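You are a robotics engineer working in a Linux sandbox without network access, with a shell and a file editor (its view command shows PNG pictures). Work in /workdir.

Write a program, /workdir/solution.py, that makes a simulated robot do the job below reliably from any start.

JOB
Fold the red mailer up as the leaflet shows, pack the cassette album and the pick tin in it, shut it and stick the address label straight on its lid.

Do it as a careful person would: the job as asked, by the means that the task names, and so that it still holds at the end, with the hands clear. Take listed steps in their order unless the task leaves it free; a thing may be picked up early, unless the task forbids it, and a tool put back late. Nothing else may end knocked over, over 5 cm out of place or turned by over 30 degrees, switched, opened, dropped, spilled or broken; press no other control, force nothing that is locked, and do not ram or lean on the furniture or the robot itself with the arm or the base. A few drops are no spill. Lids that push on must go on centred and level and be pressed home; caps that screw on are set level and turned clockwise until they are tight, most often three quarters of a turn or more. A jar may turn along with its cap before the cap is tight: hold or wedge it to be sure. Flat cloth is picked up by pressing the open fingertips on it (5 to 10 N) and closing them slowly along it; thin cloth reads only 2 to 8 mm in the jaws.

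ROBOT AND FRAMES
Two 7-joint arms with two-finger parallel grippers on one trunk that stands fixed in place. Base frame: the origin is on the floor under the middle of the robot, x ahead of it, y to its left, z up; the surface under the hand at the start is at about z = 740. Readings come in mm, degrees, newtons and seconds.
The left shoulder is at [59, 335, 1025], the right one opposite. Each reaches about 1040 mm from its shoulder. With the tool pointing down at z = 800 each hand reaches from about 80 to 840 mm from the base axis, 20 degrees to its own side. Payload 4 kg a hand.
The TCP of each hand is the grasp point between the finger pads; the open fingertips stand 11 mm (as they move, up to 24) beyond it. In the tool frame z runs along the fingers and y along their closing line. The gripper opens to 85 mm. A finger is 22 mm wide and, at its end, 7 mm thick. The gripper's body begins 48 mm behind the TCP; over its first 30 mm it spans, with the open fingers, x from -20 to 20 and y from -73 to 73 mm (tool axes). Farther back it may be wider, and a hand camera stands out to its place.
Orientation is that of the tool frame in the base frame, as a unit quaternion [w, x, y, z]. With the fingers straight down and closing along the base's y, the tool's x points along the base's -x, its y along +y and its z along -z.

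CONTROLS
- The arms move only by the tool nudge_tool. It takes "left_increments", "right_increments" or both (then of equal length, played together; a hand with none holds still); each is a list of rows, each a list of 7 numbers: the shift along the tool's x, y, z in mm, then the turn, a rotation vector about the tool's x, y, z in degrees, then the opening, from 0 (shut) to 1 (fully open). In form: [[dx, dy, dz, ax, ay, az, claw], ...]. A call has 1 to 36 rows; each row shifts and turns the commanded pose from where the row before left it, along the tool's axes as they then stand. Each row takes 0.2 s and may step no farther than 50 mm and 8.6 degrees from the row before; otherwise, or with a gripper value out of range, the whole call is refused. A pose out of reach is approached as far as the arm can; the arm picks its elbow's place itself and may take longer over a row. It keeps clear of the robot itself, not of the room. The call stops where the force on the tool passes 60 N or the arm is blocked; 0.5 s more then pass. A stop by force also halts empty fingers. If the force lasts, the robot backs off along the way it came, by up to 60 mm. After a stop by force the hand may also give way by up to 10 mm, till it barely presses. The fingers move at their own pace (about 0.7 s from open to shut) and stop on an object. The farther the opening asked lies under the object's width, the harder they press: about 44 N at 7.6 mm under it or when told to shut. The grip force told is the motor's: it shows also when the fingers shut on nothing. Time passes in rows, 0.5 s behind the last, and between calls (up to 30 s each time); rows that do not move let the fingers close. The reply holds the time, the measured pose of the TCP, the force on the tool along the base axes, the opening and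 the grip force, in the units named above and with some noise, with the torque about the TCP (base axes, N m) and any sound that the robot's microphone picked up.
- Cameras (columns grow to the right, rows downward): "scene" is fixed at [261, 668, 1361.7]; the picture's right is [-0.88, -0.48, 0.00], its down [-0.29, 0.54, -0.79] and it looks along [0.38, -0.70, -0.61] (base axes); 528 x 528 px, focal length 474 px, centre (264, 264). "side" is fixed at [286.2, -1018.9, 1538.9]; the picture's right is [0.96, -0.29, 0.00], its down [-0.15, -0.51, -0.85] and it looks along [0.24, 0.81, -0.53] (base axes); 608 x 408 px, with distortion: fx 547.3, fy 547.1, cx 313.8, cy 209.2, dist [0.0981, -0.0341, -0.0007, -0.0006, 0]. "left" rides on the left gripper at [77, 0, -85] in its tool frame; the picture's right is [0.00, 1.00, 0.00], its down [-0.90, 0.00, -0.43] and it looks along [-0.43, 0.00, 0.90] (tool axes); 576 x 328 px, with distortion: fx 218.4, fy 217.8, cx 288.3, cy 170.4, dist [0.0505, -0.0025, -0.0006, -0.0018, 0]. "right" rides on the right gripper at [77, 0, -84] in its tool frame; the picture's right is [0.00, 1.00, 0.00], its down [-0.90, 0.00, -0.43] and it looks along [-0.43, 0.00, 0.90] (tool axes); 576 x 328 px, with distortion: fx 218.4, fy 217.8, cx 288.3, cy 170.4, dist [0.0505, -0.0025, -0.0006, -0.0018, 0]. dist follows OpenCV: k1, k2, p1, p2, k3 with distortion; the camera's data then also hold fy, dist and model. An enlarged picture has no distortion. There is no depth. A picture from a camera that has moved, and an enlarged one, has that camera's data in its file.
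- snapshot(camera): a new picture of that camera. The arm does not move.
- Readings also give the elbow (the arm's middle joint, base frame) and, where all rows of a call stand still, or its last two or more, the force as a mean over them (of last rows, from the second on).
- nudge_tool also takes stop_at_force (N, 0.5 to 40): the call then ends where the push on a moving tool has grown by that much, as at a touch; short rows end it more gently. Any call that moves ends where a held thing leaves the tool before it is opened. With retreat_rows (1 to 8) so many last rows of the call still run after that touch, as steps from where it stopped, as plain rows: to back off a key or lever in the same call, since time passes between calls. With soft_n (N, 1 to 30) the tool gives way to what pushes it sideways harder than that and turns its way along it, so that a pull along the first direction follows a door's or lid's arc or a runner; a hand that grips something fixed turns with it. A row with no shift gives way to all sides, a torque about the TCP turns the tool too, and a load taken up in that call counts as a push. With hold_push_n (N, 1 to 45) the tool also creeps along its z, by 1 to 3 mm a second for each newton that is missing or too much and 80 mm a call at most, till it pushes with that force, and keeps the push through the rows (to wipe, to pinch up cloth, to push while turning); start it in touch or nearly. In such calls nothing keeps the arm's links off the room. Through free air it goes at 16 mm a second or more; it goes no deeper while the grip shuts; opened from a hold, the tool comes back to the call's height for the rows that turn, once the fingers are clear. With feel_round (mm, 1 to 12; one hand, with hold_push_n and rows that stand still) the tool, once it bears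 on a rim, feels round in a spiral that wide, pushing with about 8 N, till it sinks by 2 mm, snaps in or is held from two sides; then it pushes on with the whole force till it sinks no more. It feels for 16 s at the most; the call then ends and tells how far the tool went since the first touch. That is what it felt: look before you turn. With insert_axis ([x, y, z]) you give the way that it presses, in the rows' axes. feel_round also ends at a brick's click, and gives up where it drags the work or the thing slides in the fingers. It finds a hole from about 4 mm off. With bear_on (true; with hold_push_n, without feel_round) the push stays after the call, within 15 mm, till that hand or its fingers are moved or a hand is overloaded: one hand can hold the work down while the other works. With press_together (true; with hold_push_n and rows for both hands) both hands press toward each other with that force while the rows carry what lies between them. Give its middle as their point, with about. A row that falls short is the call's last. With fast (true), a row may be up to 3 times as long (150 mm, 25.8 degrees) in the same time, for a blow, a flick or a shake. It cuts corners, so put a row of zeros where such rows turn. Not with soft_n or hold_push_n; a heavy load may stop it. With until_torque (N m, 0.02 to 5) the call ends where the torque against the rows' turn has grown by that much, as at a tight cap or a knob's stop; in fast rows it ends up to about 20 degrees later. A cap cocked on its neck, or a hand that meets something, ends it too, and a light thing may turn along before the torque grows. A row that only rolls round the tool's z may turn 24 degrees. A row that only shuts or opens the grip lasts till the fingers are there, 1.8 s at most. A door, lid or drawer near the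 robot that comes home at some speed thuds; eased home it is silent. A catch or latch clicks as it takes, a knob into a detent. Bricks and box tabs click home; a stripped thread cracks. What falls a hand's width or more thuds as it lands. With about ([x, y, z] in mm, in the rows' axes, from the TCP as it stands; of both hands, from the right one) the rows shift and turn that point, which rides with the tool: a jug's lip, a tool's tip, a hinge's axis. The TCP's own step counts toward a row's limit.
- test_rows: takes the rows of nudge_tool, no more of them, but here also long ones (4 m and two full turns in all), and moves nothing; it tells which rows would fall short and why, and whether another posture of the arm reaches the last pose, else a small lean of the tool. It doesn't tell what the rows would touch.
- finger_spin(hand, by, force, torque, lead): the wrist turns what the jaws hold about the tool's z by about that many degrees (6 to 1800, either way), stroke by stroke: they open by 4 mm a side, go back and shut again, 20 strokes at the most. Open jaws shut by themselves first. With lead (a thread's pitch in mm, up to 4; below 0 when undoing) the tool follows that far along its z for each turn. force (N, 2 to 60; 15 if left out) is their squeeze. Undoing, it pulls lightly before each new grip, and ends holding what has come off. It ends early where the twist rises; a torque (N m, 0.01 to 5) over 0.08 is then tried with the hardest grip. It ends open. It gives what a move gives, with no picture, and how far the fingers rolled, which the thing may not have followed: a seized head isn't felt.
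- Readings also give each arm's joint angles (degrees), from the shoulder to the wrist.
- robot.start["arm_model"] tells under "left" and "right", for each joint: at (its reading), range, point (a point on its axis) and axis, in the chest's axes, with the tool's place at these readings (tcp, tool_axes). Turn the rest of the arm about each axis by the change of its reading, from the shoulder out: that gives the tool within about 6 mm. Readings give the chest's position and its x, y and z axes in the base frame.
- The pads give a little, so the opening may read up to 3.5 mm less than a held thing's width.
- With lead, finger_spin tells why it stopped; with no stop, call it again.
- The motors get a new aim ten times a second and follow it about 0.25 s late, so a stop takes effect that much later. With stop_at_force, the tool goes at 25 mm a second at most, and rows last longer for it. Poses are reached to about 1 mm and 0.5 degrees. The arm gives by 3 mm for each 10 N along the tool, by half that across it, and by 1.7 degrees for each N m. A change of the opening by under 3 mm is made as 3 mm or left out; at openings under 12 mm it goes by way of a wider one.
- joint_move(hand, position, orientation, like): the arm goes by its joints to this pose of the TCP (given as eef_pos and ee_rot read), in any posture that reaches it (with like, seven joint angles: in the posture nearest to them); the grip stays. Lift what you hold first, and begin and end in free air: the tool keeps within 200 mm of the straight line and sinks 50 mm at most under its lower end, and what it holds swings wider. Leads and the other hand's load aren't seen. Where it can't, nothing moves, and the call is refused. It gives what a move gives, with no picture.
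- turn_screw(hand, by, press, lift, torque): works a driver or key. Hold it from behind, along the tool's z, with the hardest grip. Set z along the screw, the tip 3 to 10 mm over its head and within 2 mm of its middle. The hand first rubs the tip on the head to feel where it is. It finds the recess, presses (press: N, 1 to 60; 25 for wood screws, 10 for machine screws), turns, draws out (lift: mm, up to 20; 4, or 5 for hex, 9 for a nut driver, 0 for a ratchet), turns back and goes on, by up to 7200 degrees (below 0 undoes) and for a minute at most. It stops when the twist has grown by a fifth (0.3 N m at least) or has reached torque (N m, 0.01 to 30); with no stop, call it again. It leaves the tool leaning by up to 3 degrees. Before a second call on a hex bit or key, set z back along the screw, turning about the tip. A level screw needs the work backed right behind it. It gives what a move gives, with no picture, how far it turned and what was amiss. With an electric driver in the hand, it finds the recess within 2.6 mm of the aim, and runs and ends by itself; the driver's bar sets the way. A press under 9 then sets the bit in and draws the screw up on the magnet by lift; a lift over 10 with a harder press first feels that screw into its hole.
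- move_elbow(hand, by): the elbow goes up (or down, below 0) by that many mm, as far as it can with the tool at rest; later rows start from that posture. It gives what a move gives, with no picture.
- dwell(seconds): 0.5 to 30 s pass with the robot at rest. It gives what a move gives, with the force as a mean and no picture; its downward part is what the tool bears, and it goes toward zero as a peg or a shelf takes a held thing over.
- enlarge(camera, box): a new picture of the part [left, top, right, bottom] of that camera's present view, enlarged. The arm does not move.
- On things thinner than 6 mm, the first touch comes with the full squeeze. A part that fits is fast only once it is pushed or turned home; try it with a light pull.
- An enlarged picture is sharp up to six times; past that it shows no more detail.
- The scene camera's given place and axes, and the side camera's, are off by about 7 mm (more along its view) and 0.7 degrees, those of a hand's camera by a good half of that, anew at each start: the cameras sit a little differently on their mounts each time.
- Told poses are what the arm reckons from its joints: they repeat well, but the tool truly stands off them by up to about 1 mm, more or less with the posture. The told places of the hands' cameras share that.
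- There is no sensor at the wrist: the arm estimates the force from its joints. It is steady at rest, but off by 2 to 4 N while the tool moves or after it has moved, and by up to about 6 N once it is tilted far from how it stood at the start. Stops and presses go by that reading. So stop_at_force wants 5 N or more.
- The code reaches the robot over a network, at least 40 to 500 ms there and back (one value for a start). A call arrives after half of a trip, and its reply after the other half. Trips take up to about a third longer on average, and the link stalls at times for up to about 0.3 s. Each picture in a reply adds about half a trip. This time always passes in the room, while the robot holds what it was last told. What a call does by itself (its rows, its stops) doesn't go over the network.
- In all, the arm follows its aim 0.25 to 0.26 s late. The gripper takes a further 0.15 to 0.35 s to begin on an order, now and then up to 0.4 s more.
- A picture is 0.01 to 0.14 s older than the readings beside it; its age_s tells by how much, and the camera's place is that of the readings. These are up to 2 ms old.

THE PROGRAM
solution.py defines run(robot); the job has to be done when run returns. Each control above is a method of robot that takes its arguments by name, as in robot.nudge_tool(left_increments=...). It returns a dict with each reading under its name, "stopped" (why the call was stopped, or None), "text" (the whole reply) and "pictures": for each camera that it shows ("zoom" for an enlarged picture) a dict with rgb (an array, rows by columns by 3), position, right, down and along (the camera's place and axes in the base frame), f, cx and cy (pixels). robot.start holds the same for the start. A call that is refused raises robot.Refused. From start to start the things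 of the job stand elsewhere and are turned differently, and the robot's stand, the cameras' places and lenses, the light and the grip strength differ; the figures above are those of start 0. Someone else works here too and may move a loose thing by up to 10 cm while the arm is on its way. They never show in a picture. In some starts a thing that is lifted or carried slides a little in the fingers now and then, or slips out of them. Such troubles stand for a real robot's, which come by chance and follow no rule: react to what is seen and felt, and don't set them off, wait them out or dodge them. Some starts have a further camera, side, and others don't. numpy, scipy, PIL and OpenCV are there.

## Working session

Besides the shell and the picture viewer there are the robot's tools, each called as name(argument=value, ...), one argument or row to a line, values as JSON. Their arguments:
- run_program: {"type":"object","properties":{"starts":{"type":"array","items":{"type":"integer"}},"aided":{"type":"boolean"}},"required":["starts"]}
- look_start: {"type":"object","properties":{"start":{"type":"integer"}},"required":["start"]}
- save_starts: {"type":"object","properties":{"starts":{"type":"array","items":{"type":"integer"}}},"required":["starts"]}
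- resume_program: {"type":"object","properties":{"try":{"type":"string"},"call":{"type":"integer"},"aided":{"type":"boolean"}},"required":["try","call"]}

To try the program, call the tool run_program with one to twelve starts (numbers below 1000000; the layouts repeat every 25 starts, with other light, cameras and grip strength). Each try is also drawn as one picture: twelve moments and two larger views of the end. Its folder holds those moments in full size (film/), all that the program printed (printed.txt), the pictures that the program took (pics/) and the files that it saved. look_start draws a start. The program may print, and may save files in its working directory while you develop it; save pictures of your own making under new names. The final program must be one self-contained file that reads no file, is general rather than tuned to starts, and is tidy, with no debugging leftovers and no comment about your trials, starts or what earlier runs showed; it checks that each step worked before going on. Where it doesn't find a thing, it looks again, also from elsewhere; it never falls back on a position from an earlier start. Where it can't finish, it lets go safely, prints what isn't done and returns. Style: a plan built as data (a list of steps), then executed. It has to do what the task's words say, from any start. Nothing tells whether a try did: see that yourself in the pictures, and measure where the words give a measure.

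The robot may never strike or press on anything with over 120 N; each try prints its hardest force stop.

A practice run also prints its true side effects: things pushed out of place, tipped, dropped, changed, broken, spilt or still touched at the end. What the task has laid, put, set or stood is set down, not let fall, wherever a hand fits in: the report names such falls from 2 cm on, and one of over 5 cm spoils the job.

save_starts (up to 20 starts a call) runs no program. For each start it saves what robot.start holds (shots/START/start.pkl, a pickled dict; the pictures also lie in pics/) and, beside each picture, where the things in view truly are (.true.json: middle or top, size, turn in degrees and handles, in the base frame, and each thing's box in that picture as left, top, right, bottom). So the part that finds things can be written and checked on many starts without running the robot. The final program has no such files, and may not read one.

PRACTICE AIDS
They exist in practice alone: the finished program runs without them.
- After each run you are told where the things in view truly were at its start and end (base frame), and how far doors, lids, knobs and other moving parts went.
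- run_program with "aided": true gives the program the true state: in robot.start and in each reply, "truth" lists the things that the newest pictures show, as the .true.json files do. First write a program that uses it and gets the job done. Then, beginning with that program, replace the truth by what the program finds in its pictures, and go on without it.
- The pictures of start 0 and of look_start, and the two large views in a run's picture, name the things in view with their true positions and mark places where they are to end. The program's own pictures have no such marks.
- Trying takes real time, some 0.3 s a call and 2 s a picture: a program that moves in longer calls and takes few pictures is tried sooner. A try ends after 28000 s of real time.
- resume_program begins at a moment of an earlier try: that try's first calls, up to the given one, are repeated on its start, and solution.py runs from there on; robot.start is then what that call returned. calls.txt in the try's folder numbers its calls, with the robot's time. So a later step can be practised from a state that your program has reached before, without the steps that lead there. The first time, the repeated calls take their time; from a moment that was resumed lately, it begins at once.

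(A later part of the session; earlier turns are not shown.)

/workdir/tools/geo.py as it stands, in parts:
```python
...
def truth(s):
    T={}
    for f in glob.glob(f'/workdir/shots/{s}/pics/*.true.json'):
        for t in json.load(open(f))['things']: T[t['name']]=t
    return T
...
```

View /workdir/view/maps.png

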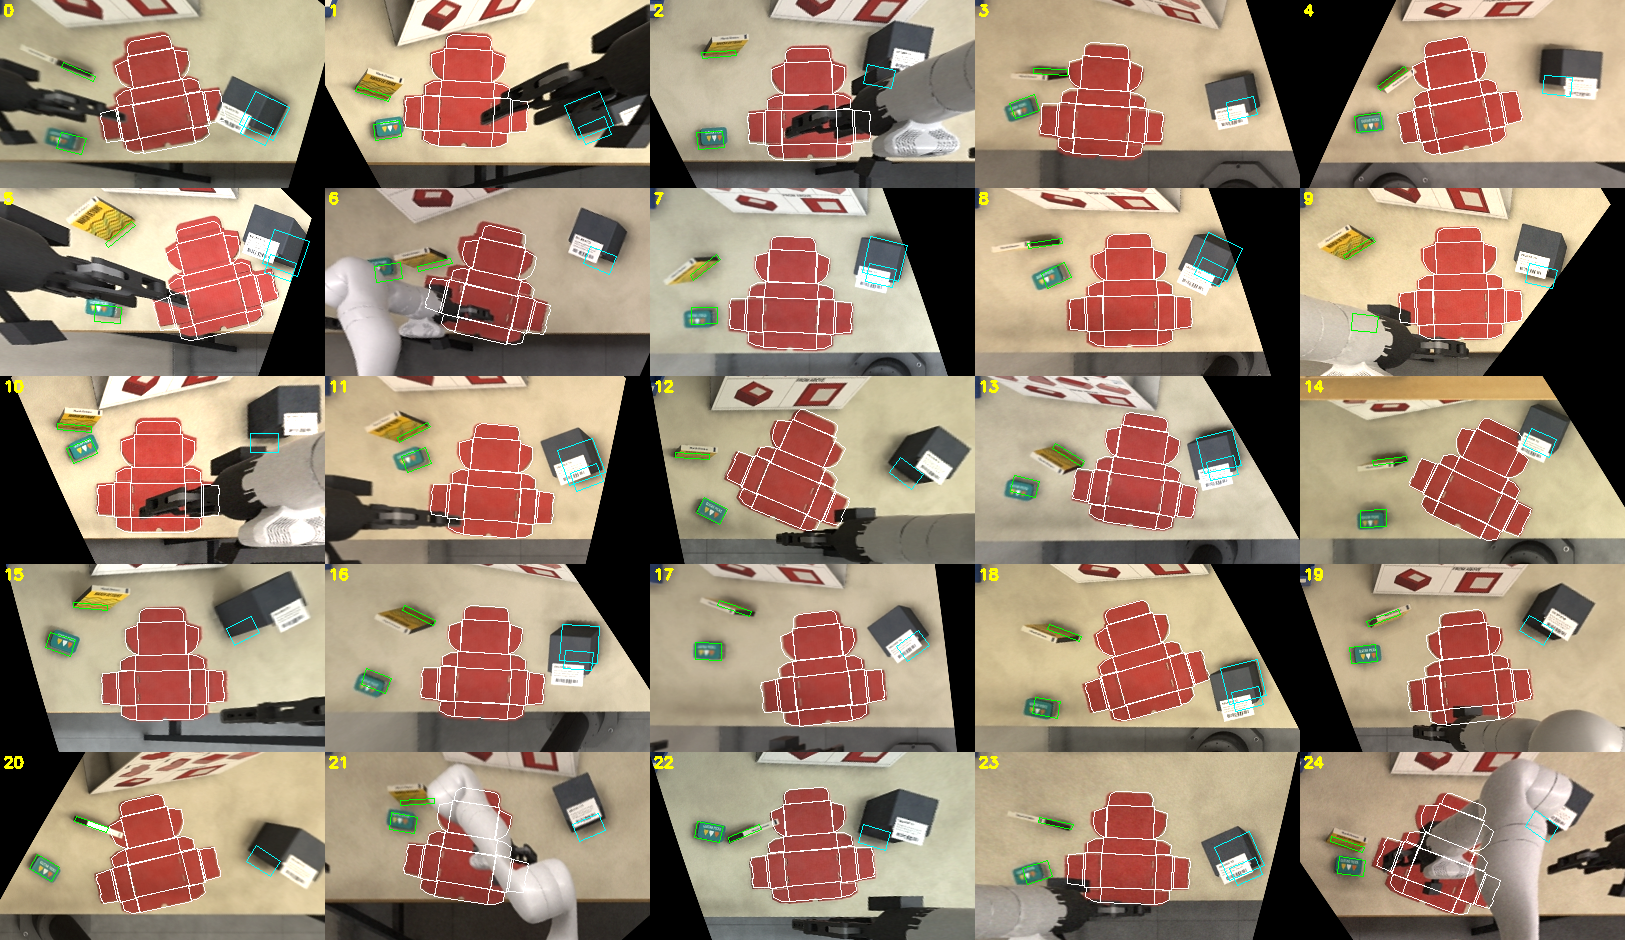

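```bash
cd /workdir; for r in 028 029 030 031 032 033 034 035 036 037; do echo "== $r"; tail -n +4 runs/${r}_start22/solution.py | cut -c1-220; echo "--"; grep -v "posture" runs/${r}_start22/printed.txt | tail -n 14 | cut -c1-200; done
```

```text
== 028
    g=Job(robot);cams(22);g.note(robot.snapshot(camera='left'));g.look()
    h='right';u=-8
    RS=hand('left',62,0,90)
    p,R=g.pose('left');g.move(left=[(p+[0,0,4],R)])
    tp=np.array([54,72,3+11*np.sin(np.radians(62))])
    g.go('left',[(tp+[0,0,4],RS,44)],mm=8)
    g.go('left',[(tp+[0,0,4],RS,a) for a in(35,25,15,8,0,0,0)]);g.st('in','left')
    g.go('left',[(tp+[0,0,-6],RS,0)],mm=4);g.st('pin','left');g.look()
    RR=hand('right',0,25)
    wall=lambda a:poke(RR,'FW',(-54-35,-30),FW=a)
    g.go(h,[([-40,-85,110],hand(h),0),([-100,-40,90],RR),wall(55)])
    g.go(h,[wall(a) for a in(70,80,90,94)],mm=5);g.st('fw',h)
    g.go(h,[wall(55),([-100,-40,90],RR),([-40,-100,120],hand(h,20),44),([u,-125,100],hand(h,38),44)]);g.st('fw',h)
    B=[roll(h,o,rd,u,out,gp,r=34) for o,rd,out,gp in((54,85,38,44),(65,90,38,44),(75,92,38,None),(84,95,38,None),(87,105,32,None),(88,120,24,None),(88,135,16,None),(89,150,9,None),(89,165,3,None),(90,175,0,None))]
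    for i in (slice(0,4),slice(4,6),slice(6,7),slice(7,8),slice(8,9)):
        g.go(h,B[i],mm=5,deg=3);g.st('B%d'%(i.stop-1),h)
    g.note(robot.snapshot(camera='left'))
    R=hand(h)
    g.go(h,[([u,-82,12],R,18)],mm=3);g.st('deep',h);print(g.r['right_finger_gap'],g.r['right_finger_force'])
    g.go(h,[([u,-85.2,12],R,6)]*4);g.st('pinch',h);print(g.r['right_finger_gap'],g.r['right_finger_force'],[l for l in g.r['text'].split('\n') if not l.startswith(('left','right','chest'))])
    g.note(robot.snapshot(camera='left'));g.zoom('scene',g.c+[0,0,40],160)
    g.go(h,[([u,-85.2,12],R,30)]*4);g.st('open',h)
    g.go(h,[([u,-85.2,100],R,30)]);g.st('out',h)
    g.note(robot.snapshot(camera='left'));g.st('end')
--
331 fw box[500, -17, 742] 9 1 | BW=91 FW=92 LLW=4 RFE=88 RIW=67 ROW=53 | r[-62.9 -31.1  37.5] F[-2.5 -1.9 -1.4] e1  
335 fw box[499, -17, 742] 9 0 | BW=90 LLW=4 RFE=86 RIW=67 RLW=1 ROW=53 RWT=28 | r[  -8.4 -124.9   99.9] F[-0.8 -0.8  1.3] e1  
340 B3 box[499, -16, 742] 9 0 | BW=90 LLW=4 RBE=89 RFE=88 RIW=69 RLW=1 ROW=83 RWT=28 | r[ -8.2 -74.2  43.9] F[ 0.3 -2.8  3.3] e1  
342 B5 box[499, -16, 742] 9 0 | BW=90 LLW=4 RBE=89 RFE=89 RIW=84 RLW=1 ROW=89 RWT=36 | r[ -8.3 -72.2  32.7] F[ 0.  -1.1  1.6] e0  
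343 B6 box[499, -16, 742] 9 0 | BW=90 LLW=4 RBE=89 RFE=89 RIW=96 RLW=1 ROW=89 RWT=38 | r[ -7.8 -74.5  27.9] F[-0.6 -2.3  1.9] e0  
346 B7 box[499, -16, 741] 9 0 | BW=90 LLW=4 RBE=90 RFE=89 RIW=106 RLW=1 ROW=89 RWT=43 | r[ -7.9 -77.2  23.9] F[ 0.6 -3.6  3.2] e0  
347 B8 box[499, -16, 741] 9 0 | BW=90 LLW=4 RBE=90 RFE=89 RIW=117 RLW=1 ROW=89 RWT=45 | r[ -8.  -81.3  20.6] F[ 1.1 -2.1  2.1] e0  
349 deep box[499, -16, 741] 9 0 | BW=90 LLW=4 RBE=90 RFE=89 RIW=118 RLW=1 ROW=90 RWT=48 | r[ -8.6 -81.6  12.1] F[ 1.2 -0.4  2.9] e1  
18.9 1.1
351 pinch box[499, -16, 742] 9 0 | BW=90 LLW=4 RBE=90 RFE=90 RIW=122 RLW=1 ROW=90 RWT=58 | r[ -8.1 -86.   10.9] F[ 1.2 -2.2 -1.2] e1  
9.2 12.1 ['time_s: 350.7']
354 open box[499, -17, 742] 9 0 | BW=90 LLW=4 RBE=89 RFE=89 RIW=114 RLW=1 ROW=89 RWT=48 | r[ -8.  -84.2  12.1] F[ 0.6  1.1 -1. ] e1  
355 out box[499, -17, 742] 9 0 | BW=90 LLW=4 RFE=86 RIW=71 RLW=1 ROW=54 RWT=30 | r[ -7.9 -85.5 100.4] F[-0.3  0.3 -0.7] e0  
355 end box[499, -17, 742] 9 0 | BW=90 LLW=4 RFE=86 RIW=71 RLW=1 ROW=54 RWT=30 |  
== 029
def run(robot):
    g=Job(robot);cams(22);g.note(robot.snapshot(camera='left'));g.look()
    h='right';u=-8;R=hand(h)
    g.go(h,[([u,-85.2,24],R,19)],mm=4);g.st('up',h)
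    g.go(h,[([u,-85.2,24],R,4)]*4);g.st('pinch',h);txt(g)
    for z in (20,16,12,8):
        g.go(h,[([u,-85.2,z],R,4)],mm=2);g.st('down %d'%z,h);txt(g)
    g.note(robot.snapshot(camera='left'))
    g.go(h,[([u,-85.2,10],R,30)]*4);g.st('open',h);txt(g)
    g.go(h,[([u,-85.2,100],R,30)]);g.st('out',h)
    g.note(robot.snapshot(camera='left'));g.st('end')
--
353 pinch box[500, -17, 742] 9 0 | BW=90 LLW=4 RBE=90 RFE=90 RIW=122 RLW=1 ROW=91 RWT=56 | r[ -7.6 -86.3  23.3] F[ 0.4 -0.6 -0.9] e1  
    9.7 12.8 []
354 down 20 box[499, -17, 741] 9 0 | BW=90 LLW=4 RBE=90 RFE=90 RIW=120 RLW=1 ROW=90 RWT=59 | r[ -7.8 -86.5  23.1] F[-2.5 -3.9  6.3] e3  
    9.2 13.7 []
356 down 16 box[500, -17, 741] 9 0 | BW=90 LLW=4 RBE=90 RFE=90 RIW=120 RLW=1 ROW=90 RWT=60 | r[ -7.8 -86.5  22.9] F[-4.3 -5.3 14.1] e7  
    9.2 14.2 []
357 down 12 box[500, -17, 741] 9 0 | BW=90 LLW=4 RBE=90 RFE=90 RIW=119 RLW=1 ROW=90 RWT=60 | r[ -7.1 -86.4  20.4] F[-2.3 -5.6 17.5] e9  
    9.2 15.4 []
358 down 8 box[500, -17, 741] 9 0 | BW=90 LLW=4 RBE=90 RFE=90 RIW=119 RLW=1 ROW=90 RWT=61 | r[ -6.5 -86.2  17.2] F[-2.3 -4.8 17.9] e9  
    9.2 14.7 []
360 open box[500, -17, 742] 9 0 | BW=90 LLW=4 RBE=89 RFE=89 RIW=113 RLW=1 ROW=89 RWT=50 | r[ -7.  -85.1   9.1] F[-0.2  0.8  0. ] e1  
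    30.9 0.4 []
362 out box[500, -17, 742] 9 0 | BW=90 LLW=4 RFE=86 RIW=72 RLW=1 ROW=54 RWT=33 | r[ -7.5 -85.3  98.3] F[ 1.2 -0.5 -1.1] e2  
362 end box[499, -17, 742] 9 0 | BW=90 LLW=4 RFE=86 RIW=72 RLW=1 ROW=54 RWT=33 |  
== 030
    g=Job(robot);cams(22);g.note(robot.snapshot(camera='left'));g.look()
    h='right';u=-8
    g.go('left',[[5,25,40],[0,70,110]],hand('left',35))
    clamp(g,du=-4)
    RR=hand('right',0,25)
    wall=lambda a:poke(RR,'FW',(-54-35,-30),FW=a)
    g.go(h,[([-100,-90,110],RR,0),([-100,-40,90],RR),wall(55)])
    g.go(h,[wall(a) for a in(70,80,90,94)],mm=5)
    g.go(h,[wall(55),([-100,-40,90],RR),([-80,-180,110],hand(h,20),40)]);g.st('fw',h)
    u0=484-g.c[0]-20
    A=[roll(h,a,.92*a,u0+(u-u0)*np.clip((a-15)/40,0,1),38,40,15*(1-np.clip((a-15)/40,0,1))) for a in range(0,66,5)]
    B=[roll(h,o,rd,u,out,gp,r=30) for o,rd,out,gp in((72,80,38,42),(80,85,38,42),(87,90,38,42),(89,100,35,None))]
    C=[roll(h,o,rd,u,out,gp,r=34) for o,rd,out,gp in((78,92,38,None),(84,95,38,None),(87,105,32,None),(88,120,24,None),(88,135,16,None),(89,150,9,None),(89,165,3,None),(90,172,0,None))]
    p,R,gp=A[0]
    pre=[(p+[-10,-45,110],R,gp),(p+[-10,-45,-5],R,gp),(p+[0,0,-5],R,gp)]
    begin(g,h,pre+A+B+C)
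    g.go(h,pre)
    g.go(h,A,mm=8);g.st('65',h)
    for i in (slice(0,2),slice(2,3),slice(3,4)):
        g.go(h,B[i],mm=5,deg=3);g.st('B%d'%(i.stop-1),h)
    for i in (slice(0,1),slice(1,4),slice(4,6),slice(6,8)):
        g.go(h,C[i],mm=5,deg=3);g.st('C%d'%(i.stop-1),h)
    R=hand(h)
    g.go(h,[([u,-84,10],R,14)],mm=3);g.st('deep',h);txt(g)
    g.go(h,[([u,-85.2,10],R,5)]*4);g.st('pinch',h);txt(g)
    g.note(robot.snapshot(camera='left'))
    g.go(h,[([u,-85.2,12],R,30)]*4);g.st('open',h)
    g.go(h,[([u,-85.2,100],R,30)]);g.st('out',h)
--
244 65 box[507, 6, 746] 0 3 | BW=92 LBE=2 LLW=4 LOW=2 RBE=88 RFE=84 RIW=9 RLW=1 ROW=62 RWT=11 | r[  -8.3 -115.7   70.6] F[ -3.8 -12.5   5.1] e5  
247 B1 box[507, 6, 742] 0 0 | BW=90 LBE=1 LLW=4 LOW=1 RBE=90 RFE=90 RIW=7 RLW=1 ROW=90 RWT=13 | r[ -8.8 -83.   53.8] F[-0.6 -4.4  2.4] e1  
249 B2 box[507, 6, 741] 0 0 | BW=90 LBE=1 LLW=4 LOW=1 RBE=90 RFE=90 RIW=10 RLW=1 ROW=90 RWT=31 | r[ -8.1 -73.5  50.2] F[-1.6 -5.7  7.1] e2  
250 B3 box[507, 6, 741] 0 0 | BW=90 LBE=1 LLW=4 LOW=1 RBE=90 RFE=90 RIW=9 RLW=1 ROW=90 RWT=43 | r[ -7.9 -72.1  45.3] F[-0.3 -1.7  8.7] e4  
252 C0 box[507, 6, 742] 0 0 | BW=90 LBE=2 LLW=4 LOW=1 RBE=90 RFE=90 RIW=5 RLW=1 ROW=90 RWT=31 | r[ -7.7 -80.7  50.8] F[-1.7 -2.6  1. ] e1  
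255 C3 box[507, 6, 741] 0 0 | BW=90 LBE=2 LLW=4 LOW=1 RBE=89 RFE=89 RIW=6 RLW=1 ROW=88 RWT=62 | r[ -8.1 -71.3  37.2] F[0.2 0.3 7.1] e4  
257 C5 box[507, 6, 741] 0 0 | BW=90 LBE=2 LLW=4 LOW=1 RBE=89 RFE=89 RIW=11 RLW=1 ROW=88 RWT=73 | r[ -7.7 -75.5  28.7] F[0.7 1.1 6.8] e5  
258 C7 box[507, 6, 741] 0 0 | BW=90 LBE=2 LLW=4 LOW=1 RBE=89 RFE=89 RIW=15 RLW=1 ROW=87 RWT=81 | r[ -7.8 -80.1  26.5] F[-2.   1.   9.7] e7  
260 deep box[507, 4, 741] 0 0 | BW=90 LBE=1 LLW=4 LOW=1 RBE=89 RFE=89 RIW=26 RLW=1 ROW=86 RWT=86 | r[ -7.5 -80.3  16.5] F[1.1 3.5 7.4] e6  
    35.3 3.5 []
262 pinch box[507, 4, 741] 0 0 | BW=90 LBE=1 LLW=4 LOW=1 RBE=89 RFE=89 RIW=25 RLW=1 ROW=86 RWT=87 | r[ -7.6 -80.8  16. ] F[1.4 4.2 6.9] e6  
    35.3 2.9 []
264 open box[507, 4, 741] 0 0 | BW=90 LBE=1 LLW=4 LOW=1 RBE=89 RFE=89 RIW=22 RLW=1 ROW=86 RWT=88 | r[ -7.5 -83.3  17.1] F[-0.4  2.   5.3] e4  
266 out box[507, 4, 742] 0 0 | BW=90 LBE=1 LLW=4 LOW=1 RFE=86 RIW=11 RLW=1 ROW=51 RWT=49 | r[ -8.2 -84.7 100.4] F[ 0.4 -0.7 -0.1] e1  
== 031
    g=Job(robot);cams(22);g.note(robot.snapshot(camera='left'));g.look()
    h='right';u=-8
    ears(g,h);nudge(g,h);g.look()
    u0=484-g.c[0]-20
    A=[roll(h,a,.92*a,u0+(u-u0)*np.clip((a-15)/40,0,1),38,40,15*(1-np.clip((a-15)/40,0,1))) for a in range(0,66,5)]
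    B=[roll(h,o,rd,u,out,gp,r=30) for o,rd,out,gp in((72,80,38,42),(80,85,38,42),(87,90,38,42),(89,100,35,None))]
    C=[roll(h,o,rd,u,out,gp,r=34) for o,rd,out,gp in((78,92,38,None),(84,95,38,None),(87,105,32,None),(88,120,24,None),(88,135,16,None),(89,150,9,None),(89,165,3,None),(90,172,0,None))]
    p,R,gp=A[0]
    pre=[(p+[-10,-45,110],R,gp),(p+[-10,-45,-5],R,gp),(p+[0,0,-5],R,gp)]
    begin(g,h,pre+A+B+C)
    g.go(h,pre)
    g.go(h,A[:7],mm=8);g.st('30',h);g.go(h,A[7:],mm=8);g.st('65',h)
    for i in (slice(0,2),slice(2,3),slice(3,4)):
        g.go(h,B[i],mm=5,deg=3);g.st('B%d'%(i.stop-1),h)
    for i in (slice(0,1),slice(1,4),slice(4,6),slice(6,8)):
        g.go(h,C[i],mm=5,deg=3);g.st('C%d'%(i.stop-1),h)
    R=hand(h)
    g.go(h,[([u,-84,10],R,14)],mm=3);g.st('deep',h);txt(g)
    g.go(h,[([u,-85.2,10],R,5)]*4);g.st('pinch',h);txt(g)
    g.note(robot.snapshot(camera='left'))
    g.go(h,[([u,-85.2,12],R,30)]*4);g.st('open',h)
    g.go(h,[([u,-85.2,100],R,30)]);g.st('out',h)
--
296 65 box[506, 5, 747] 0 3 | BW=92 LBE=1 LLW=4 LOW=3 RBE=96 RFE=93 RIW=6 RLW=1 ROW=66 RWT=7 | r[  -7.4 -117.8   70.8] F[ -3.  -14.1   5.6] e7  
299 B1 box[507, 4, 741] 0 0 | BW=90 LBE=1 LLW=4 LOW=1 RBE=95 RFE=93 RIW=8 RLW=1 ROW=91 RWT=12 | r[ -7.9 -83.7  53.9] F[-1.5 -3.2  4.2] e2  
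301 B2 box[507, 4, 741] 0 0 | BW=90 LBE=1 LLW=4 LOW=1 RBE=96 RFE=93 RIW=10 RLW=1 ROW=91 RWT=33 | r[ -7.7 -74.9  49.9] F[-1.4 -3.7  7.2] e2  
302 B3 box[507, 4, 741] 0 0 | BW=90 LBE=1 LLW=4 LOW=1 RBE=96 RFE=93 RIW=9 RLW=1 ROW=91 RWT=43 | r[ -6.9 -73.2  44.8] F[-0.5 -2.2  7.9] e3  
304 C0 box[507, 4, 742] 0 0 | BW=90 LBE=1 LLW=4 LOW=1 RBE=96 RFE=93 RIW=4 RLW=1 ROW=91 RWT=31 | r[ -7.6 -81.5  50.1] F[-0.2 -3.   1.7] e2  
307 C3 box[507, 4, 741] 0 0 | BW=90 LBE=1 LLW=4 LOW=1 RBE=96 RFE=93 RIW=7 RLW=1 ROW=88 RWT=68 | r[ -7.2 -71.2  36.8] F[ 0.9 -1.3  7.2] e4  
309 C5 box[507, 4, 741] 0 0 | BW=90 LBE=1 LLW=4 LOW=1 RBE=96 RFE=94 RIW=5 RLW=1 ROW=80 RWT=94 | r[ -6.9 -77.7  29. ] F[-1.3 -2.2  9.5] e5  
310 C7 box[507, 4, 741] 0 0 | BW=90 LBE=1 LLW=4 LOW=1 RBE=96 RFE=97 RIW=11 RLW=1 ROW=81 RWT=91 | r[ -6.8 -81.3  25.2] F[1.8 0.3 8.7] e5  
312 deep box[507, 4, 741] 0 0 | BW=90 LBE=1 LLW=4 LOW=1 RBE=96 RFE=98 RIW=32 RLW=1 ROW=82 RWT=79 | r[ -6.7 -79.8  18.3] F[ 0.5  3.  11. ] e8  
    40.7 5.1 []
314 pinch box[507, 4, 741] 0 0 | BW=90 LBE=1 LLW=4 LOW=1 RBE=96 RFE=91 RIW=38 RLW=1 ROW=80 RWT=78 | r[ -6.8 -82.   17.4] F[ 0.4  2.4 10.2] e6  
    40.3 4.6 []
316 open box[507, 4, 741] 0 0 | BW=90 LBE=1 LLW=4 LOW=1 RBE=95 RFE=89 RIW=38 RLW=1 ROW=79 RWT=78 | r[ -6.9 -82.7  17.2] F[1.5 2.1 8.6] e5  
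319 out box[505, 0, 743] 1 2 | BW=88 LBE=1 LLW=4 LOW=1 RBE=95 RFE=88 RIW=18 RLW=1 RWT=50 | r[ -8.4 -84.9  99.3] F[-0.4 -0.9 -0.7] e1  
== 032
    g=Job(robot);cams(22);g.look()
    drag(g,(497,0),0,u=10,v=50);g.st('drag')
    g.go('right',[[5,-90,120]],hand('right',30))
    front(g)
    back(g)
--
24 drag box[502, -1, 741] 0 0 |  |  
26 drag box[498, 0, 742] 0 0 |  |  
46 top box[504, -1, 741] 2 0 | FW=142 LFE=-14 RFE=-14 | l[18.7 18.6  3.9] F[ 1.4  2.7 18.8] e11 r[-25.5 -16.6  22.2] F[-10.3  -3.8  12.3] e7  
74 off box[504, -2, 741] 2 0 | FW=87 LFE=-12 RFE=-12 |  
96 rock box[494, -1, 754] 1 41 | BW=-1 FW=87 LFE=-12 RFE=-12 | r[-32.4  -0.1  -6.3] F[-0.1 -2.1  4.4] e1  
101 fork box[494, -1, 753] 1 39 | BW=-2 FW=87 LFE=-12 LLW=15 RFE=-12 | l[126.7  91.4 120.7] F[0.8 1.1 1.4] e1  
    3.1 8.5 []
108 pin box[499, 0, 741] 1 0 | BW=39 FW=86 L=9 LFE=-12 LLW=15 RFE=-12 ROW=1 | l[132.4  91.9  86.9] F[ 2.3  2.5 -0.9] e0 r[12.3  0.6  7.4] F[-4.6 -5.6 20.5] e11  
116 110 box[499, 0, 741] 1 0 | BW=106 FW=86 L=-2 LFE=-12 ROW=1 | l[ 24.   92.  113.8] F[ 5.7 -0.2  1.8] e1 r[15.4 -0.1  7.4] F[-4.4 -5.4 20.4] e11  
125 140 box[489, -3, 742] -2 0 | BW=132 FW=86 LFE=-12 LLW=-5 | l[-28.7  90.8  87.3] F[1.2 2.3 8.9] e4  
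130 top box[478, -4, 741] -1 0 | BW=137 FW=86 L=5 LBE=-3 LFE=-12 LLW=4 RBE=-3 | l[-43.5  91.2  63.8] F[2.3 0.7 3.2] e1 r[ 20.7 -10.3  19.9] F[0.7 1.  5.2] e2  
170 off box[373, -58, 1] 184 0 |  |  
== 033
    g=Job(robot);cams(22);g.note(robot.snapshot(camera='left'));g.look()
    h='right';u=-10
    p0,R0=g.pose('left');p0=p0-[0,0,7]
    def tilt(a):
        Q=g.M@rot(Y,90-a)@g.M.T;e=g.c+g.M@[54,0,-5.5];return (e+Q@(p0-e),Q@R0,0)
    g.move(left=[tilt(80)],mm=3,deg=2);g.st('tilt','left')
    u0=484-g.c[0]-20
    A=[roll(h,a,.92*a,u0+(u-u0)*np.clip((a-15)/40,0,1),38,40,15*(1-np.clip((a-15)/40,0,1))) for a in range(0,66,5)]
    B=[roll(h,o,rd,u,out,gp,r=34) for o,rd,out,gp in((72,70,38,44),(80,80,38,44),(87,90,38,44))]
    C=[roll(h,o,rd,u,out,gp,r=34) for o,rd,out,gp in((88,105,32,None),(88,120,24,None),(88,135,16,None),(89,150,9,None),(89,165,3,None),(90,172,0,None))]
    p,R,gp=A[0]
    pre=[(p+[-10,-45,110],R,gp),(p+[-10,-45,-5],R,gp),(p+[0,0,-5],R,gp)]
    begin(g,h,pre+A+B+C)
    g.go(h,pre)
    g.go(h,A[:7],mm=8);g.st('30',h);g.go(h,A[7:],mm=8);g.st('65',h)
    g.move(left=[tilt(86)],mm=3,deg=2)
    for i in (slice(0,2),slice(2,3)):
        g.go(h,B[i],mm=5,deg=3);g.st('B%d'%(i.stop-1),h)
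    for i in (slice(0,2),slice(2,4),slice(4,6)):
        g.go(h,C[i],mm=5,deg=3);g.st('C%d'%(i.stop-1),h)
    R=hand(h)
    g.go(h,[([u,-84,10],R,14)],mm=3);g.st('deep',h);txt(g)
    g.go(h,[([u,-85.2,10],R,5)]*4);g.st('pinch',h);txt(g)
    g.note(robot.snapshot(camera='left'))
    g.go(h,[([u,-85.2,12],R,30)]*4);g.st('open',h)
    g.go(h,[([u,-85.2,100],R,30)]);g.st('out',h)
--
286 tilt box[505, -1, 742] 1 0 | BW=80 FW=84 LLW=4 RFE=93 | l[56.2 71.2 11.6] F[-0.9  1.6 25.5] e3  
295 30 box[506, -1, 745] 1 3 | BW=83 LLW=4 LOW=1 RFE=93 RIW=8 ROW=33 RWT=9 | r[ -32.2 -180.8   36.7] F[ 0.2 -1.   0.7] e1  
299 65 box[506, -1, 742] 1 1 | BW=81 LLW=4 LOW=1 RBE=96 RFE=93 RIW=6 ROW=84 RWT=6 | r[ -10.2 -111.7   68.5] F[-2.  -1.8  2. ] e1  
302 B1 box[506, 0, 742] 1 0 | BW=86 LLW=4 LOW=1 RBE=98 RFE=95 RIW=12 ROW=91 RWT=41 | r[ -9.8 -81.1  57.1] F[-0.4 -4.4  3.6] e1  
304 B2 box[506, 0, 742] 1 0 | BW=86 LLW=4 LOW=1 RBE=98 RFE=95 RIW=11 ROW=91 RWT=68 | r[-10.2 -71.3  47.3] F[-0.8 -4.5  5.5] e1  
306 C1 box[506, 0, 742] 1 0 | BW=86 LLW=4 LOW=1 RBE=96 RFE=92 RIW=18 ROW=90 RWT=91 | r[-10.  -72.4  34. ] F[-2.1 -0.1  4.1] e1  
309 C3 box[506, -1, 741] 1 0 | BW=86 LLW=4 LOW=1 RBE=90 RFE=89 RIW=49 ROW=88 RWT=97 | r[ -9.3 -77.8  24.7] F[2.  2.2 2.6] e1  
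311 C5 box[506, -1, 741] 1 0 | BW=86 LLW=4 LOW=1 RBE=89 RFE=89 RIW=62 ROW=89 RWT=97 | r[ -9.7 -80.7  22.6] F[1.2 1.9 6. ] e4  
312 deep box[506, -1, 741] 1 0 | BW=86 LLW=4 LOW=1 RBE=89 RFE=89 RIW=63 ROW=89 RWT=97 | r[ -9.6 -80.7  22.5] F[-3.1  0.  22.9] e13  
    19.9 14.7 []
314 pinch box[506, -1, 741] 1 0 | BW=86 LLW=4 LOW=1 RBE=89 RFE=89 RIW=64 ROW=89 RWT=96 | r[ -9.6 -80.8  22.4] F[-3.6  2.1 21.8] e13  
    19.9 26.1 []
316 open box[506, -1, 741] 1 0 | BW=86 FW=86 LLW=4 LOW=1 RBE=89 RFE=89 RIW=64 ROW=89 RWT=96 | r[ -9.6 -82.9  14.1] F[0.9 5.6 6. ] e3  
318 out box[506, -1, 742] 1 0 | BW=86 LLW=4 LOW=1 RFE=88 RIW=36 ROW=51 RWT=56 | r[-10.1 -85.7  99.7] F[ 0.1  0.7 -2.6] e1  
== 034
    g=Job(robot);cams(22);g.note(robot.snapshot(camera='left'));g.look()
    h='right';u=-10
    R=hand(h);g.st('start',h);txt(g)
    W=lambda gap,z,o=90:([u,-(o-gap/2),z],R,gap)
    g.go(h,[W(30,20),W(33,12),W(33,6)],mm=3,deg=3);g.st('low',h);txt(g)
    for gp in (28,24,20,16,13,10):
        g.go(h,[W(gp,6)]*3);g.st('g%d'%gp,h);txt(g)
    g.note(robot.snapshot(camera='left'))
    g.go(h,[W(10,3.5)]*2);g.st('down',h);txt(g)
    g.go(h,[W(14,4)]*3);g.st('open',h);txt(g)
    g.go(h,[W(24,5,93)]*3);g.st('open',h);txt(g)
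    g.go(h,[W(24,100,93)]);g.st('out',h)
--
    22.1 4.6 []
319 g16 box[506, -1, 742] 1 0 | BW=86 FW=84 LLW=4 LOW=1 RBE=89 RFE=89 RIW=95 ROW=89 RWT=76 | r[-10.6 -81.5   5.2] F[-0.3  1.   0. ] e1  
    17.6 5.7 []
321 g13 box[506, -1, 741] 1 0 | BW=86 FW=84 LLW=4 LOW=1 RBE=89 RFE=89 RIW=103 ROW=89 RWT=71 | r[-10.9 -82.8   5.3] F[1.4 0.7 2.5] e1  
    14.5 3.4 []
323 g10 box[506, -1, 741] 1 0 | BW=86 FW=84 LLW=4 LOW=1 RBE=90 RFE=90 RIW=108 ROW=90 RWT=70 | r[-11.  -84.4   5.4] F[1.5 1.2 2.2] e1  
    11.1 2.5 []
325 down box[506, -1, 741] 1 0 | BW=86 FW=84 LLW=4 LOW=1 RBE=90 RFE=90 RIW=108 ROW=90 RWT=70 | r[-11.1 -84.4   4.4] F[1.3 0.9 4.2] e1  
    11.1 3.3 []
326 open box[506, -1, 742] 1 0 | BW=86 FW=84 LLW=4 LOW=1 RBE=90 RFE=90 RIW=108 ROW=90 RWT=70 | r[-11.5 -82.6   2.5] F[-0.8 -2.  -0.5] e2  
    14.5 0.6 []
328 open box[506, -1, 742] 1 0 | BW=86 FW=84 LLW=4 LOW=1 RBE=90 RFE=90 RIW=108 ROW=90 RWT=70 | r[-10.7 -79.9   3.9] F[-0.5 -0.2 -0.3] e2  
    24.4 0.1 []
329 out box[506, -1, 742] 1 0 | BW=86 LLW=4 LOW=1 RFE=90 RIW=108 ROW=90 RWT=70 | r[ -9.9 -80.3  99.3] F[-1.3  0.4 -0.1] e1  
== 035
    g=Job(robot);cams(22);g.note(robot.snapshot(camera='left'));g.look()
    h='right';u=-5
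    R=hand(h);g.st('start',h);txt(g)
    g.go(h,[([u,-82,70],R,0)]*3,mm=10);g.st('above',h)
    for z in (56,54,52,50,48,46):
        g.go(h,[([u,-82,z],R,0)]*3,mm=3);g.st('z%d'%z,h);txt(g)
    g.go(h,[([u,-82,100],R,0)]);g.st('out',h)
    g.note(robot.snapshot(camera='left'))
    g.note(robot.snapshot(camera='right'))
--
332 above box[506, -1, 742] 1 0 | BW=86 LLW=4 LOW=1 RBE=90 RFE=90 RIW=108 ROW=90 RWT=70 | r[ -5.3 -81.4  69.8] F[ 0.1 -0.5 -0.4] e1  
334 z56 box[506, -1, 742] 1 0 | BW=86 LLW=4 LOW=1 RBE=90 RFE=90 RIW=108 ROW=90 RWT=70 | r[ -5.7 -81.7  55.7] F[0.6 0.1 0.4] e1  
    0.0 18.8 []
335 z54 box[506, -1, 741] 1 0 | BW=86 LLW=4 LOW=1 RBE=90 RFE=90 RIW=108 ROW=90 RWT=70 | r[ -5.5 -81.6  55.4] F[ 0.6 -0.1  2.7] e2  
    0.0 18.7 []
337 z52 box[506, -1, 741] 1 0 | BW=86 LLW=4 LOW=1 RBE=90 RFE=90 RIW=108 ROW=90 RWT=70 | r[ -5.5 -81.4  55.2] F[-0.4 -1.1  6.9] e3  
    0.0 18.4 []
338 z50 box[506, -1, 741] 1 0 | BW=86 LLW=4 LOW=1 RBE=90 RFE=90 RIW=108 ROW=90 RWT=70 | r[ -5.4 -81.7  55.2] F[-0.8 -1.5  8.9] e5  
    0.0 18.8 []
340 z48 box[506, -1, 741] 1 0 | BW=86 LLW=4 LOW=1 RBE=90 RFE=90 RIW=108 ROW=90 RWT=70 | r[ -5.4 -81.6  55.1] F[-1.7 -2.2 12.7] e7  
    0.0 18.6 []
341 z46 box[506, -1, 741] 1 0 | BW=86 LLW=4 LOW=1 RBE=90 RFE=90 RIW=108 ROW=90 RWT=70 | r[ -5.4 -81.5  55. ] F[-2.5 -2.8 16.4] e9  
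    0.0 18.5 []
343 out box[506, -1, 742] 1 0 | BW=86 LLW=4 LOW=1 RFE=89 RIW=108 ROW=90 RWT=70 | r[ -5.5 -81.7  98.9] F[ 0.   1.1 -0.7] e1  
== 036
    g=Job(robot);cams(22);g.note(robot.snapshot(camera='left'));g.look()
    h='right';u=-10
    R=hand(h);g.st('start',h);txt(g)
    W=lambda gap,z,o=90:([u,-(o-max(gap,9.5)/2),z],R,gap)
    for gp in (7,3):
        g.go(h,[W(gp,5)]*3);g.st('g%d'%gp,h);txt(g)
    g.go(h,[W(14,5)]*3);g.st('open',h);txt(g)
    g.go(h,[W(24,5,93)]*3);g.st('open',h);txt(g)
    g.go(h,[W(24,70,93)]);g.st('out',h)
    g.go(h,[([u,-82,70],R,0)]*3,mm=10)
    for z in (52,46,40,34):
        g.go(h,[([u,-82,z],R,0)]*3,mm=3);g.st('z%d'%z,h);txt(g)
    g.go(h,[([u,-82,100],R,0)]);g.st('out',h)
--
328 open box[506, -1, 742] 1 0 | BW=86 FW=84 LLW=4 LOW=1 RBE=90 RFE=89 RIW=103 ROW=90 RWT=76 | r[-10.  -82.7   4.3] F[ 0.4 -0.3 -0.7] e1  
    14.5 0.7 []
330 open box[506, -1, 742] 1 0 | BW=86 FW=84 LLW=4 LOW=1 RBE=89 RFE=89 RIW=102 ROW=90 RWT=77 | r[ -9.9 -80.6   4.4] F[ 0.4 -1.  -0.7] e1  
    23.5 0.1 []
332 out box[506, -1, 742] 1 0 | BW=86 LLW=4 LOW=1 RBE=89 RFE=89 RIW=102 ROW=90 RWT=77 | r[ -9.5 -80.9  69.1] F[ 0.2  0.2 -0.9] e1  
336 z52 box[506, -1, 741] 1 0 | BW=86 LLW=4 LOW=1 RBE=89 RFE=89 RIW=98 ROW=90 RWT=81 | r[-10.1 -81.1  54.1] F[-1.   0.   6.8] e2  ['heard: click, click']
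    0.0 21.0 ['heard: click, click']
337 z46 box[506, -1, 741] 1 0 | BW=86 LLW=4 LOW=1 RBE=90 RFE=90 RIW=94 ROW=90 RWT=87 | r[-10.2 -79.8  53.1] F[-0.7 -0.1 15.3] e7  
    0.0 20.5 []
339 z40 box[506, -1, 741] 1 0 | BW=86 LLW=4 LOW=1 RBE=90 RFE=90 RIW=90 ROW=90 RWT=90 | r[-10.2 -79.8  52.6] F[-4.5 -2.2 26.2] e13  
    0.0 20.5 []
341 z34 box[506, -1, 741] 1 0 | BW=86 LLW=4 LOW=1 RBE=90 RFE=90 RIW=88 ROW=91 RWT=93 | r[-10.  -79.8  52.3] F[-6.5 -4.  35.4] e18  
    0.0 20.9 []
342 out box[506, -1, 742] 1 0 | BW=86 LLW=4 LOW=1 RFE=89 RIW=87 ROW=89 RWT=92 | r[-10.3 -81.5  99.3] F[ 0.4 -0.8 -1.4] e1  
== 037
    g=Job(robot);cams(22);g.note(robot.snapshot(camera='left'));g.look()
    holdwall(g,'right');unclamp(g);g.note(robot.snapshot(camera='scene'));g.st('x');g.look()
    ears(g,'left',85,85)
    side(g,'left')
    g.zoom('side',g.c+[0,0,40],170)
--
354 x box[506, 2, 742] 1 0 | BW=86 FW=85 LLW=4 RBE=89 RFE=89 RIW=88 ROW=90 RWT=92 |  
364 ear box[507, 1, 742] 1 0 | FW=85 LFE=161 RBE=89 RFE=89 RIW=88 ROW=90 RWT=92 | l[-33.3  58.6  19.5] F[2.1 1.6 1.6] e0  
383 ear box[507, 1, 742] 1 0 | BW=86 LBE=157 LFE=95 LLW=4 RBE=89 RFE=89 RIW=88 ROW=90 RWT=92 | l[32.5 58.6 19.7] F[-1.   2.2  1.9] e1  
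397 off box[507, 1, 742] 1 0 | BW=86 FW=85 LLW=5 RBE=89 RFE=89 RIW=88 ROW=90 RWT=92 | l[ 19.8 169.6  80.6] F[0.6 1.8 0.9] e1  
406 30 box[508, 0, 744] 1 1 | BW=86 FW=85 LIW=8 LOW=32 LWT=9 RBE=90 RFE=90 RIW=88 ROW=90 RWT=92 | l[-32.9 180.6  37.4] F[-0.6  3.6 -1. ] e0  
409 65 box[508, 1, 742] 1 0 | LBE=93 LFE=95 LIW=6 LLW=5 LOW=84 LWT=7 RBE=89 RFE=89 RIW=88 ROW=90 RWT=92 | l[-10.3 111.1  68.3] F[0.5 2.9 2.4] e0  
412 B box[507, 0, 742] 1 0 | LBE=96 LFE=95 LIW=11 LLW=5 LOW=91 LWT=67 RBE=89 RFE=89 RIW=88 ROW=90 RWT=92 | l[-10.5  70.3  48. ] F[1.7 4.9 3.5] e1  
415 C box[507, 0, 742] 1 0 | LBE=90 LFE=90 LIW=52 LOW=88 LWT=95 RBE=89 RFE=89 RIW=88 ROW=90 RWT=92 | l[-10.4  76.2  24.6] F[ 0.6 -1.2  5.6] e1  
418 D box[507, 0, 742] 1 0 | FW=85 LBE=89 LFE=89 LIW=58 LOW=88 LWT=95 RBE=89 RFE=89 RIW=88 ROW=90 RWT=92 | l[-10.5  73.    5.4] F[1.1 0.5 4.1] e1  
421 pinch box[507, 1, 742] 1 0 | LBE=90 LFE=89 LIW=102 LOW=90 LWT=79 RBE=89 RFE=89 RIW=88 ROW=90 RWT=92 | l[-10.3  84.1   5.3] F[-1.4 -2.6  0.6] e1  
    9.2 14.8 []
423 out box[507, 1, 741] 1 0 | LBE=89 LFE=89 LIW=100 LLW=5 LOW=90 LWT=79 RBE=89 RFE=89 RIW=88 ROW=90 RWT=92 | l[-10.6  81.6  69. ] F[-0.2 -0.1  1.8] e1  
426 press box[507, 1, 741] 1 0 | LBE=90 LFE=90 LIW=87 LLW=5 LOW=90 LWT=94 RBE=89 RFE=89 RIW=88 ROW=90 RWT=92 | l[-9.9 79.5 52.3] F[-5.8  2.6 27.1] e13  ['heard: click, click']
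428 done box[507, 1, 742] 1 0 | LFE=89 LIW=86 LLW=5 LOW=89 LWT=93 RBE=89 RFE=89 RIW=88 ROW=90 RWT=92 | l[-10.3  82.2  99.6] F[-0.1  0.6  1. ] e1  
```

```bash
cd /workdir; df -h . | tail -1; nproc; free -g | head -2; head -5 runs/calls.txt; ls runs/068_start5; head -12 runs/068_start5/calls.txt; python3 - <<'E'
import sys;sys.path[:0]=['tools']
import geo
T=geo.truth(22)
for n,t in T.items():
    if 'now' not in t: print(n,{k:v for k,v in t.items() if k not in('name','box')})
print([n for n in T if 'now' in T[n]])
for s in range(25):
    T=geo.truth(s);f=lambda n:([round(v) for v in T[n]['centre'][:2]]+[round(T[n]['yaw']+90)]) if n in T else None
    print(s,*[f(n) for n in('red mailer','cassette album','pick tin','address label')],[f(n) for n in T if 'leaflet' in n])
E
```

```text
/dev/vda        252G  1.9G   80G   3% /
2
               total        used        free      shared  buff/cache   available
Mem:               3           0           3           0           0           3
calls.txt
film
film.png
pics
printed.txt
shots.pkl
solution.py
1 2.3 s nudge_tool
2 2.7 s snapshot
3 3.2 s snapshot
4 3.7 s snapshot
5 4.2 s snapshot
6 5.5 s nudge_tool
7 8.3 s joint_move
8 11.9 s nudge_tool
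9 12.2 s snapshot
10 12.8 s enlarge
11 13.3 s enlarge
12 13.9 s enlarge
red mailer {'centre': [633.0, 1.0, 741.0], 'size': [176.0, 108.0, 3.0], 'yaw': -85.0, 'tilt': 0, 'foot_top_z': [740.0, 743.0]}
cassette album {'centre': [741.0, 218.0, 774.0], 'size': [109.0, 17.0, 69.0], 'yaw': -69.0, 'tilt': 0, 'foot_top_z': [740.0, 809.0]}
red mailer inside {'top': [637.0, 2.0, 743.0], 'size': [132.0, 81.0], 'yaw': -85.0}
pick tin {'centre': [746.0, 333.0, 750.0], 'size': [83.0, 53.0, 20.0], 'yaw': -102.0, 'tilt': 0, 'foot_top_z': [740.0, 760.0]}
address label {'centre': [728.0, -198.0, 816.0], 'size': [90.0, 60.0, 0.0], 'yaw': -106.0, 'tilt': 0, 'foot_top_z': [815.0, 816.0]}
['red mailer left inner wall', 'red mailer left front ear', 'red mailer left wall top', 'red mailer left outer wall', 'red mailer left back ear', 'red mailer right front ear', 'red mailer front wall', 'red mailer right wall top', 'red mailer right outer wall', 'red mailer right inner wall', 'red mailer left lid wing']
0 [629, 0, 11] [771, 270, -23] [542, 293, -15] [583, -301, -26] []
1 [635, 69, -2] [701, 368, -17] [584, 322, 8] [583, -342, 22] []
2 [594, 12, 1] [828, 301, 4] [553, 328, 4] [756, -213, -11] []
3 [609, 116, -4] [772, 279, -3] [660, 362, 20] [655, -332, 12] []
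4 [626, 10, 11] [750, 226, 36] [609, 302, 7] [727, -303, -5] []
5 [637, -169, 14] [853, 137, 39] [598, 176, -6] [745, -376, -19] []
6 [622, 0, -13] [755, 170, 13] [731, 318, 8] [770, -359, -22] []
7 [593, 71, -2] [747, 345, 38] [593, 347, 1] [722, -218, -13] []
8 [601, 23, 1] [824, 297, 9] [722, 261, 24] [732, -233, -25] []
9 [621, 7, 1] [808, 332, 32] [569, 314, -6] [719, -250, -14] []
10 [604, 15, 0] [835, 283, -5] [761, 259, 23] [787, -325, 0] []
11 [592, -14, -4] [822, 237, 27] [733, 228, 21] [677, -316, 20] []
12 [641, 78, -23] [746, 385, -4] [569, 324, -28] [690, -298, -36] []
13 [627, 11, -9] [749, 223, -32] [649, 362, -13] [707, -270, 13] []
14 [613, -23, -25] [729, 234, 7] [545, 286, 2] [788, -247, -24] []
15 [606, 1, 1] [866, 232, -5] [745, 328, -19] [788, -256, 27] []
16 [612, 17, -3] [836, 221, -26] [626, 358, -21] [693, -290, -4] []
17 [595, -31, 6] [859, 250, -20] [722, 334, -2] [739, -320, 36] []
18 [626, -30, 16] [781, 236, -20] [542, 293, -11] [571, -350, 14] []
19 [598, -20, 6] [828, 255, 20] [713, 318, 6] [789, -235, -32] []
20 [607, 14, 13] [770, 229, -19] [631, 379, -31] [652, -322, -33] []
21 [629, 70, -9] [842, 225, 4] [774, 271, -10] [759, -323, 23] []
22 [633, 1, 5] [741, 218, 21] [746, 333, -12] [728, -198, -16] []
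23 [620, 30, -2] [773, 263, -13] [615, 322, 18] [619, -346, 24] []
24 [614, 78, -21] [706, 371, -18] [634, 357, -8] [763, -253, -34] []head: cannot open 'runs/calls.txt' for reading: No such file or directory
```

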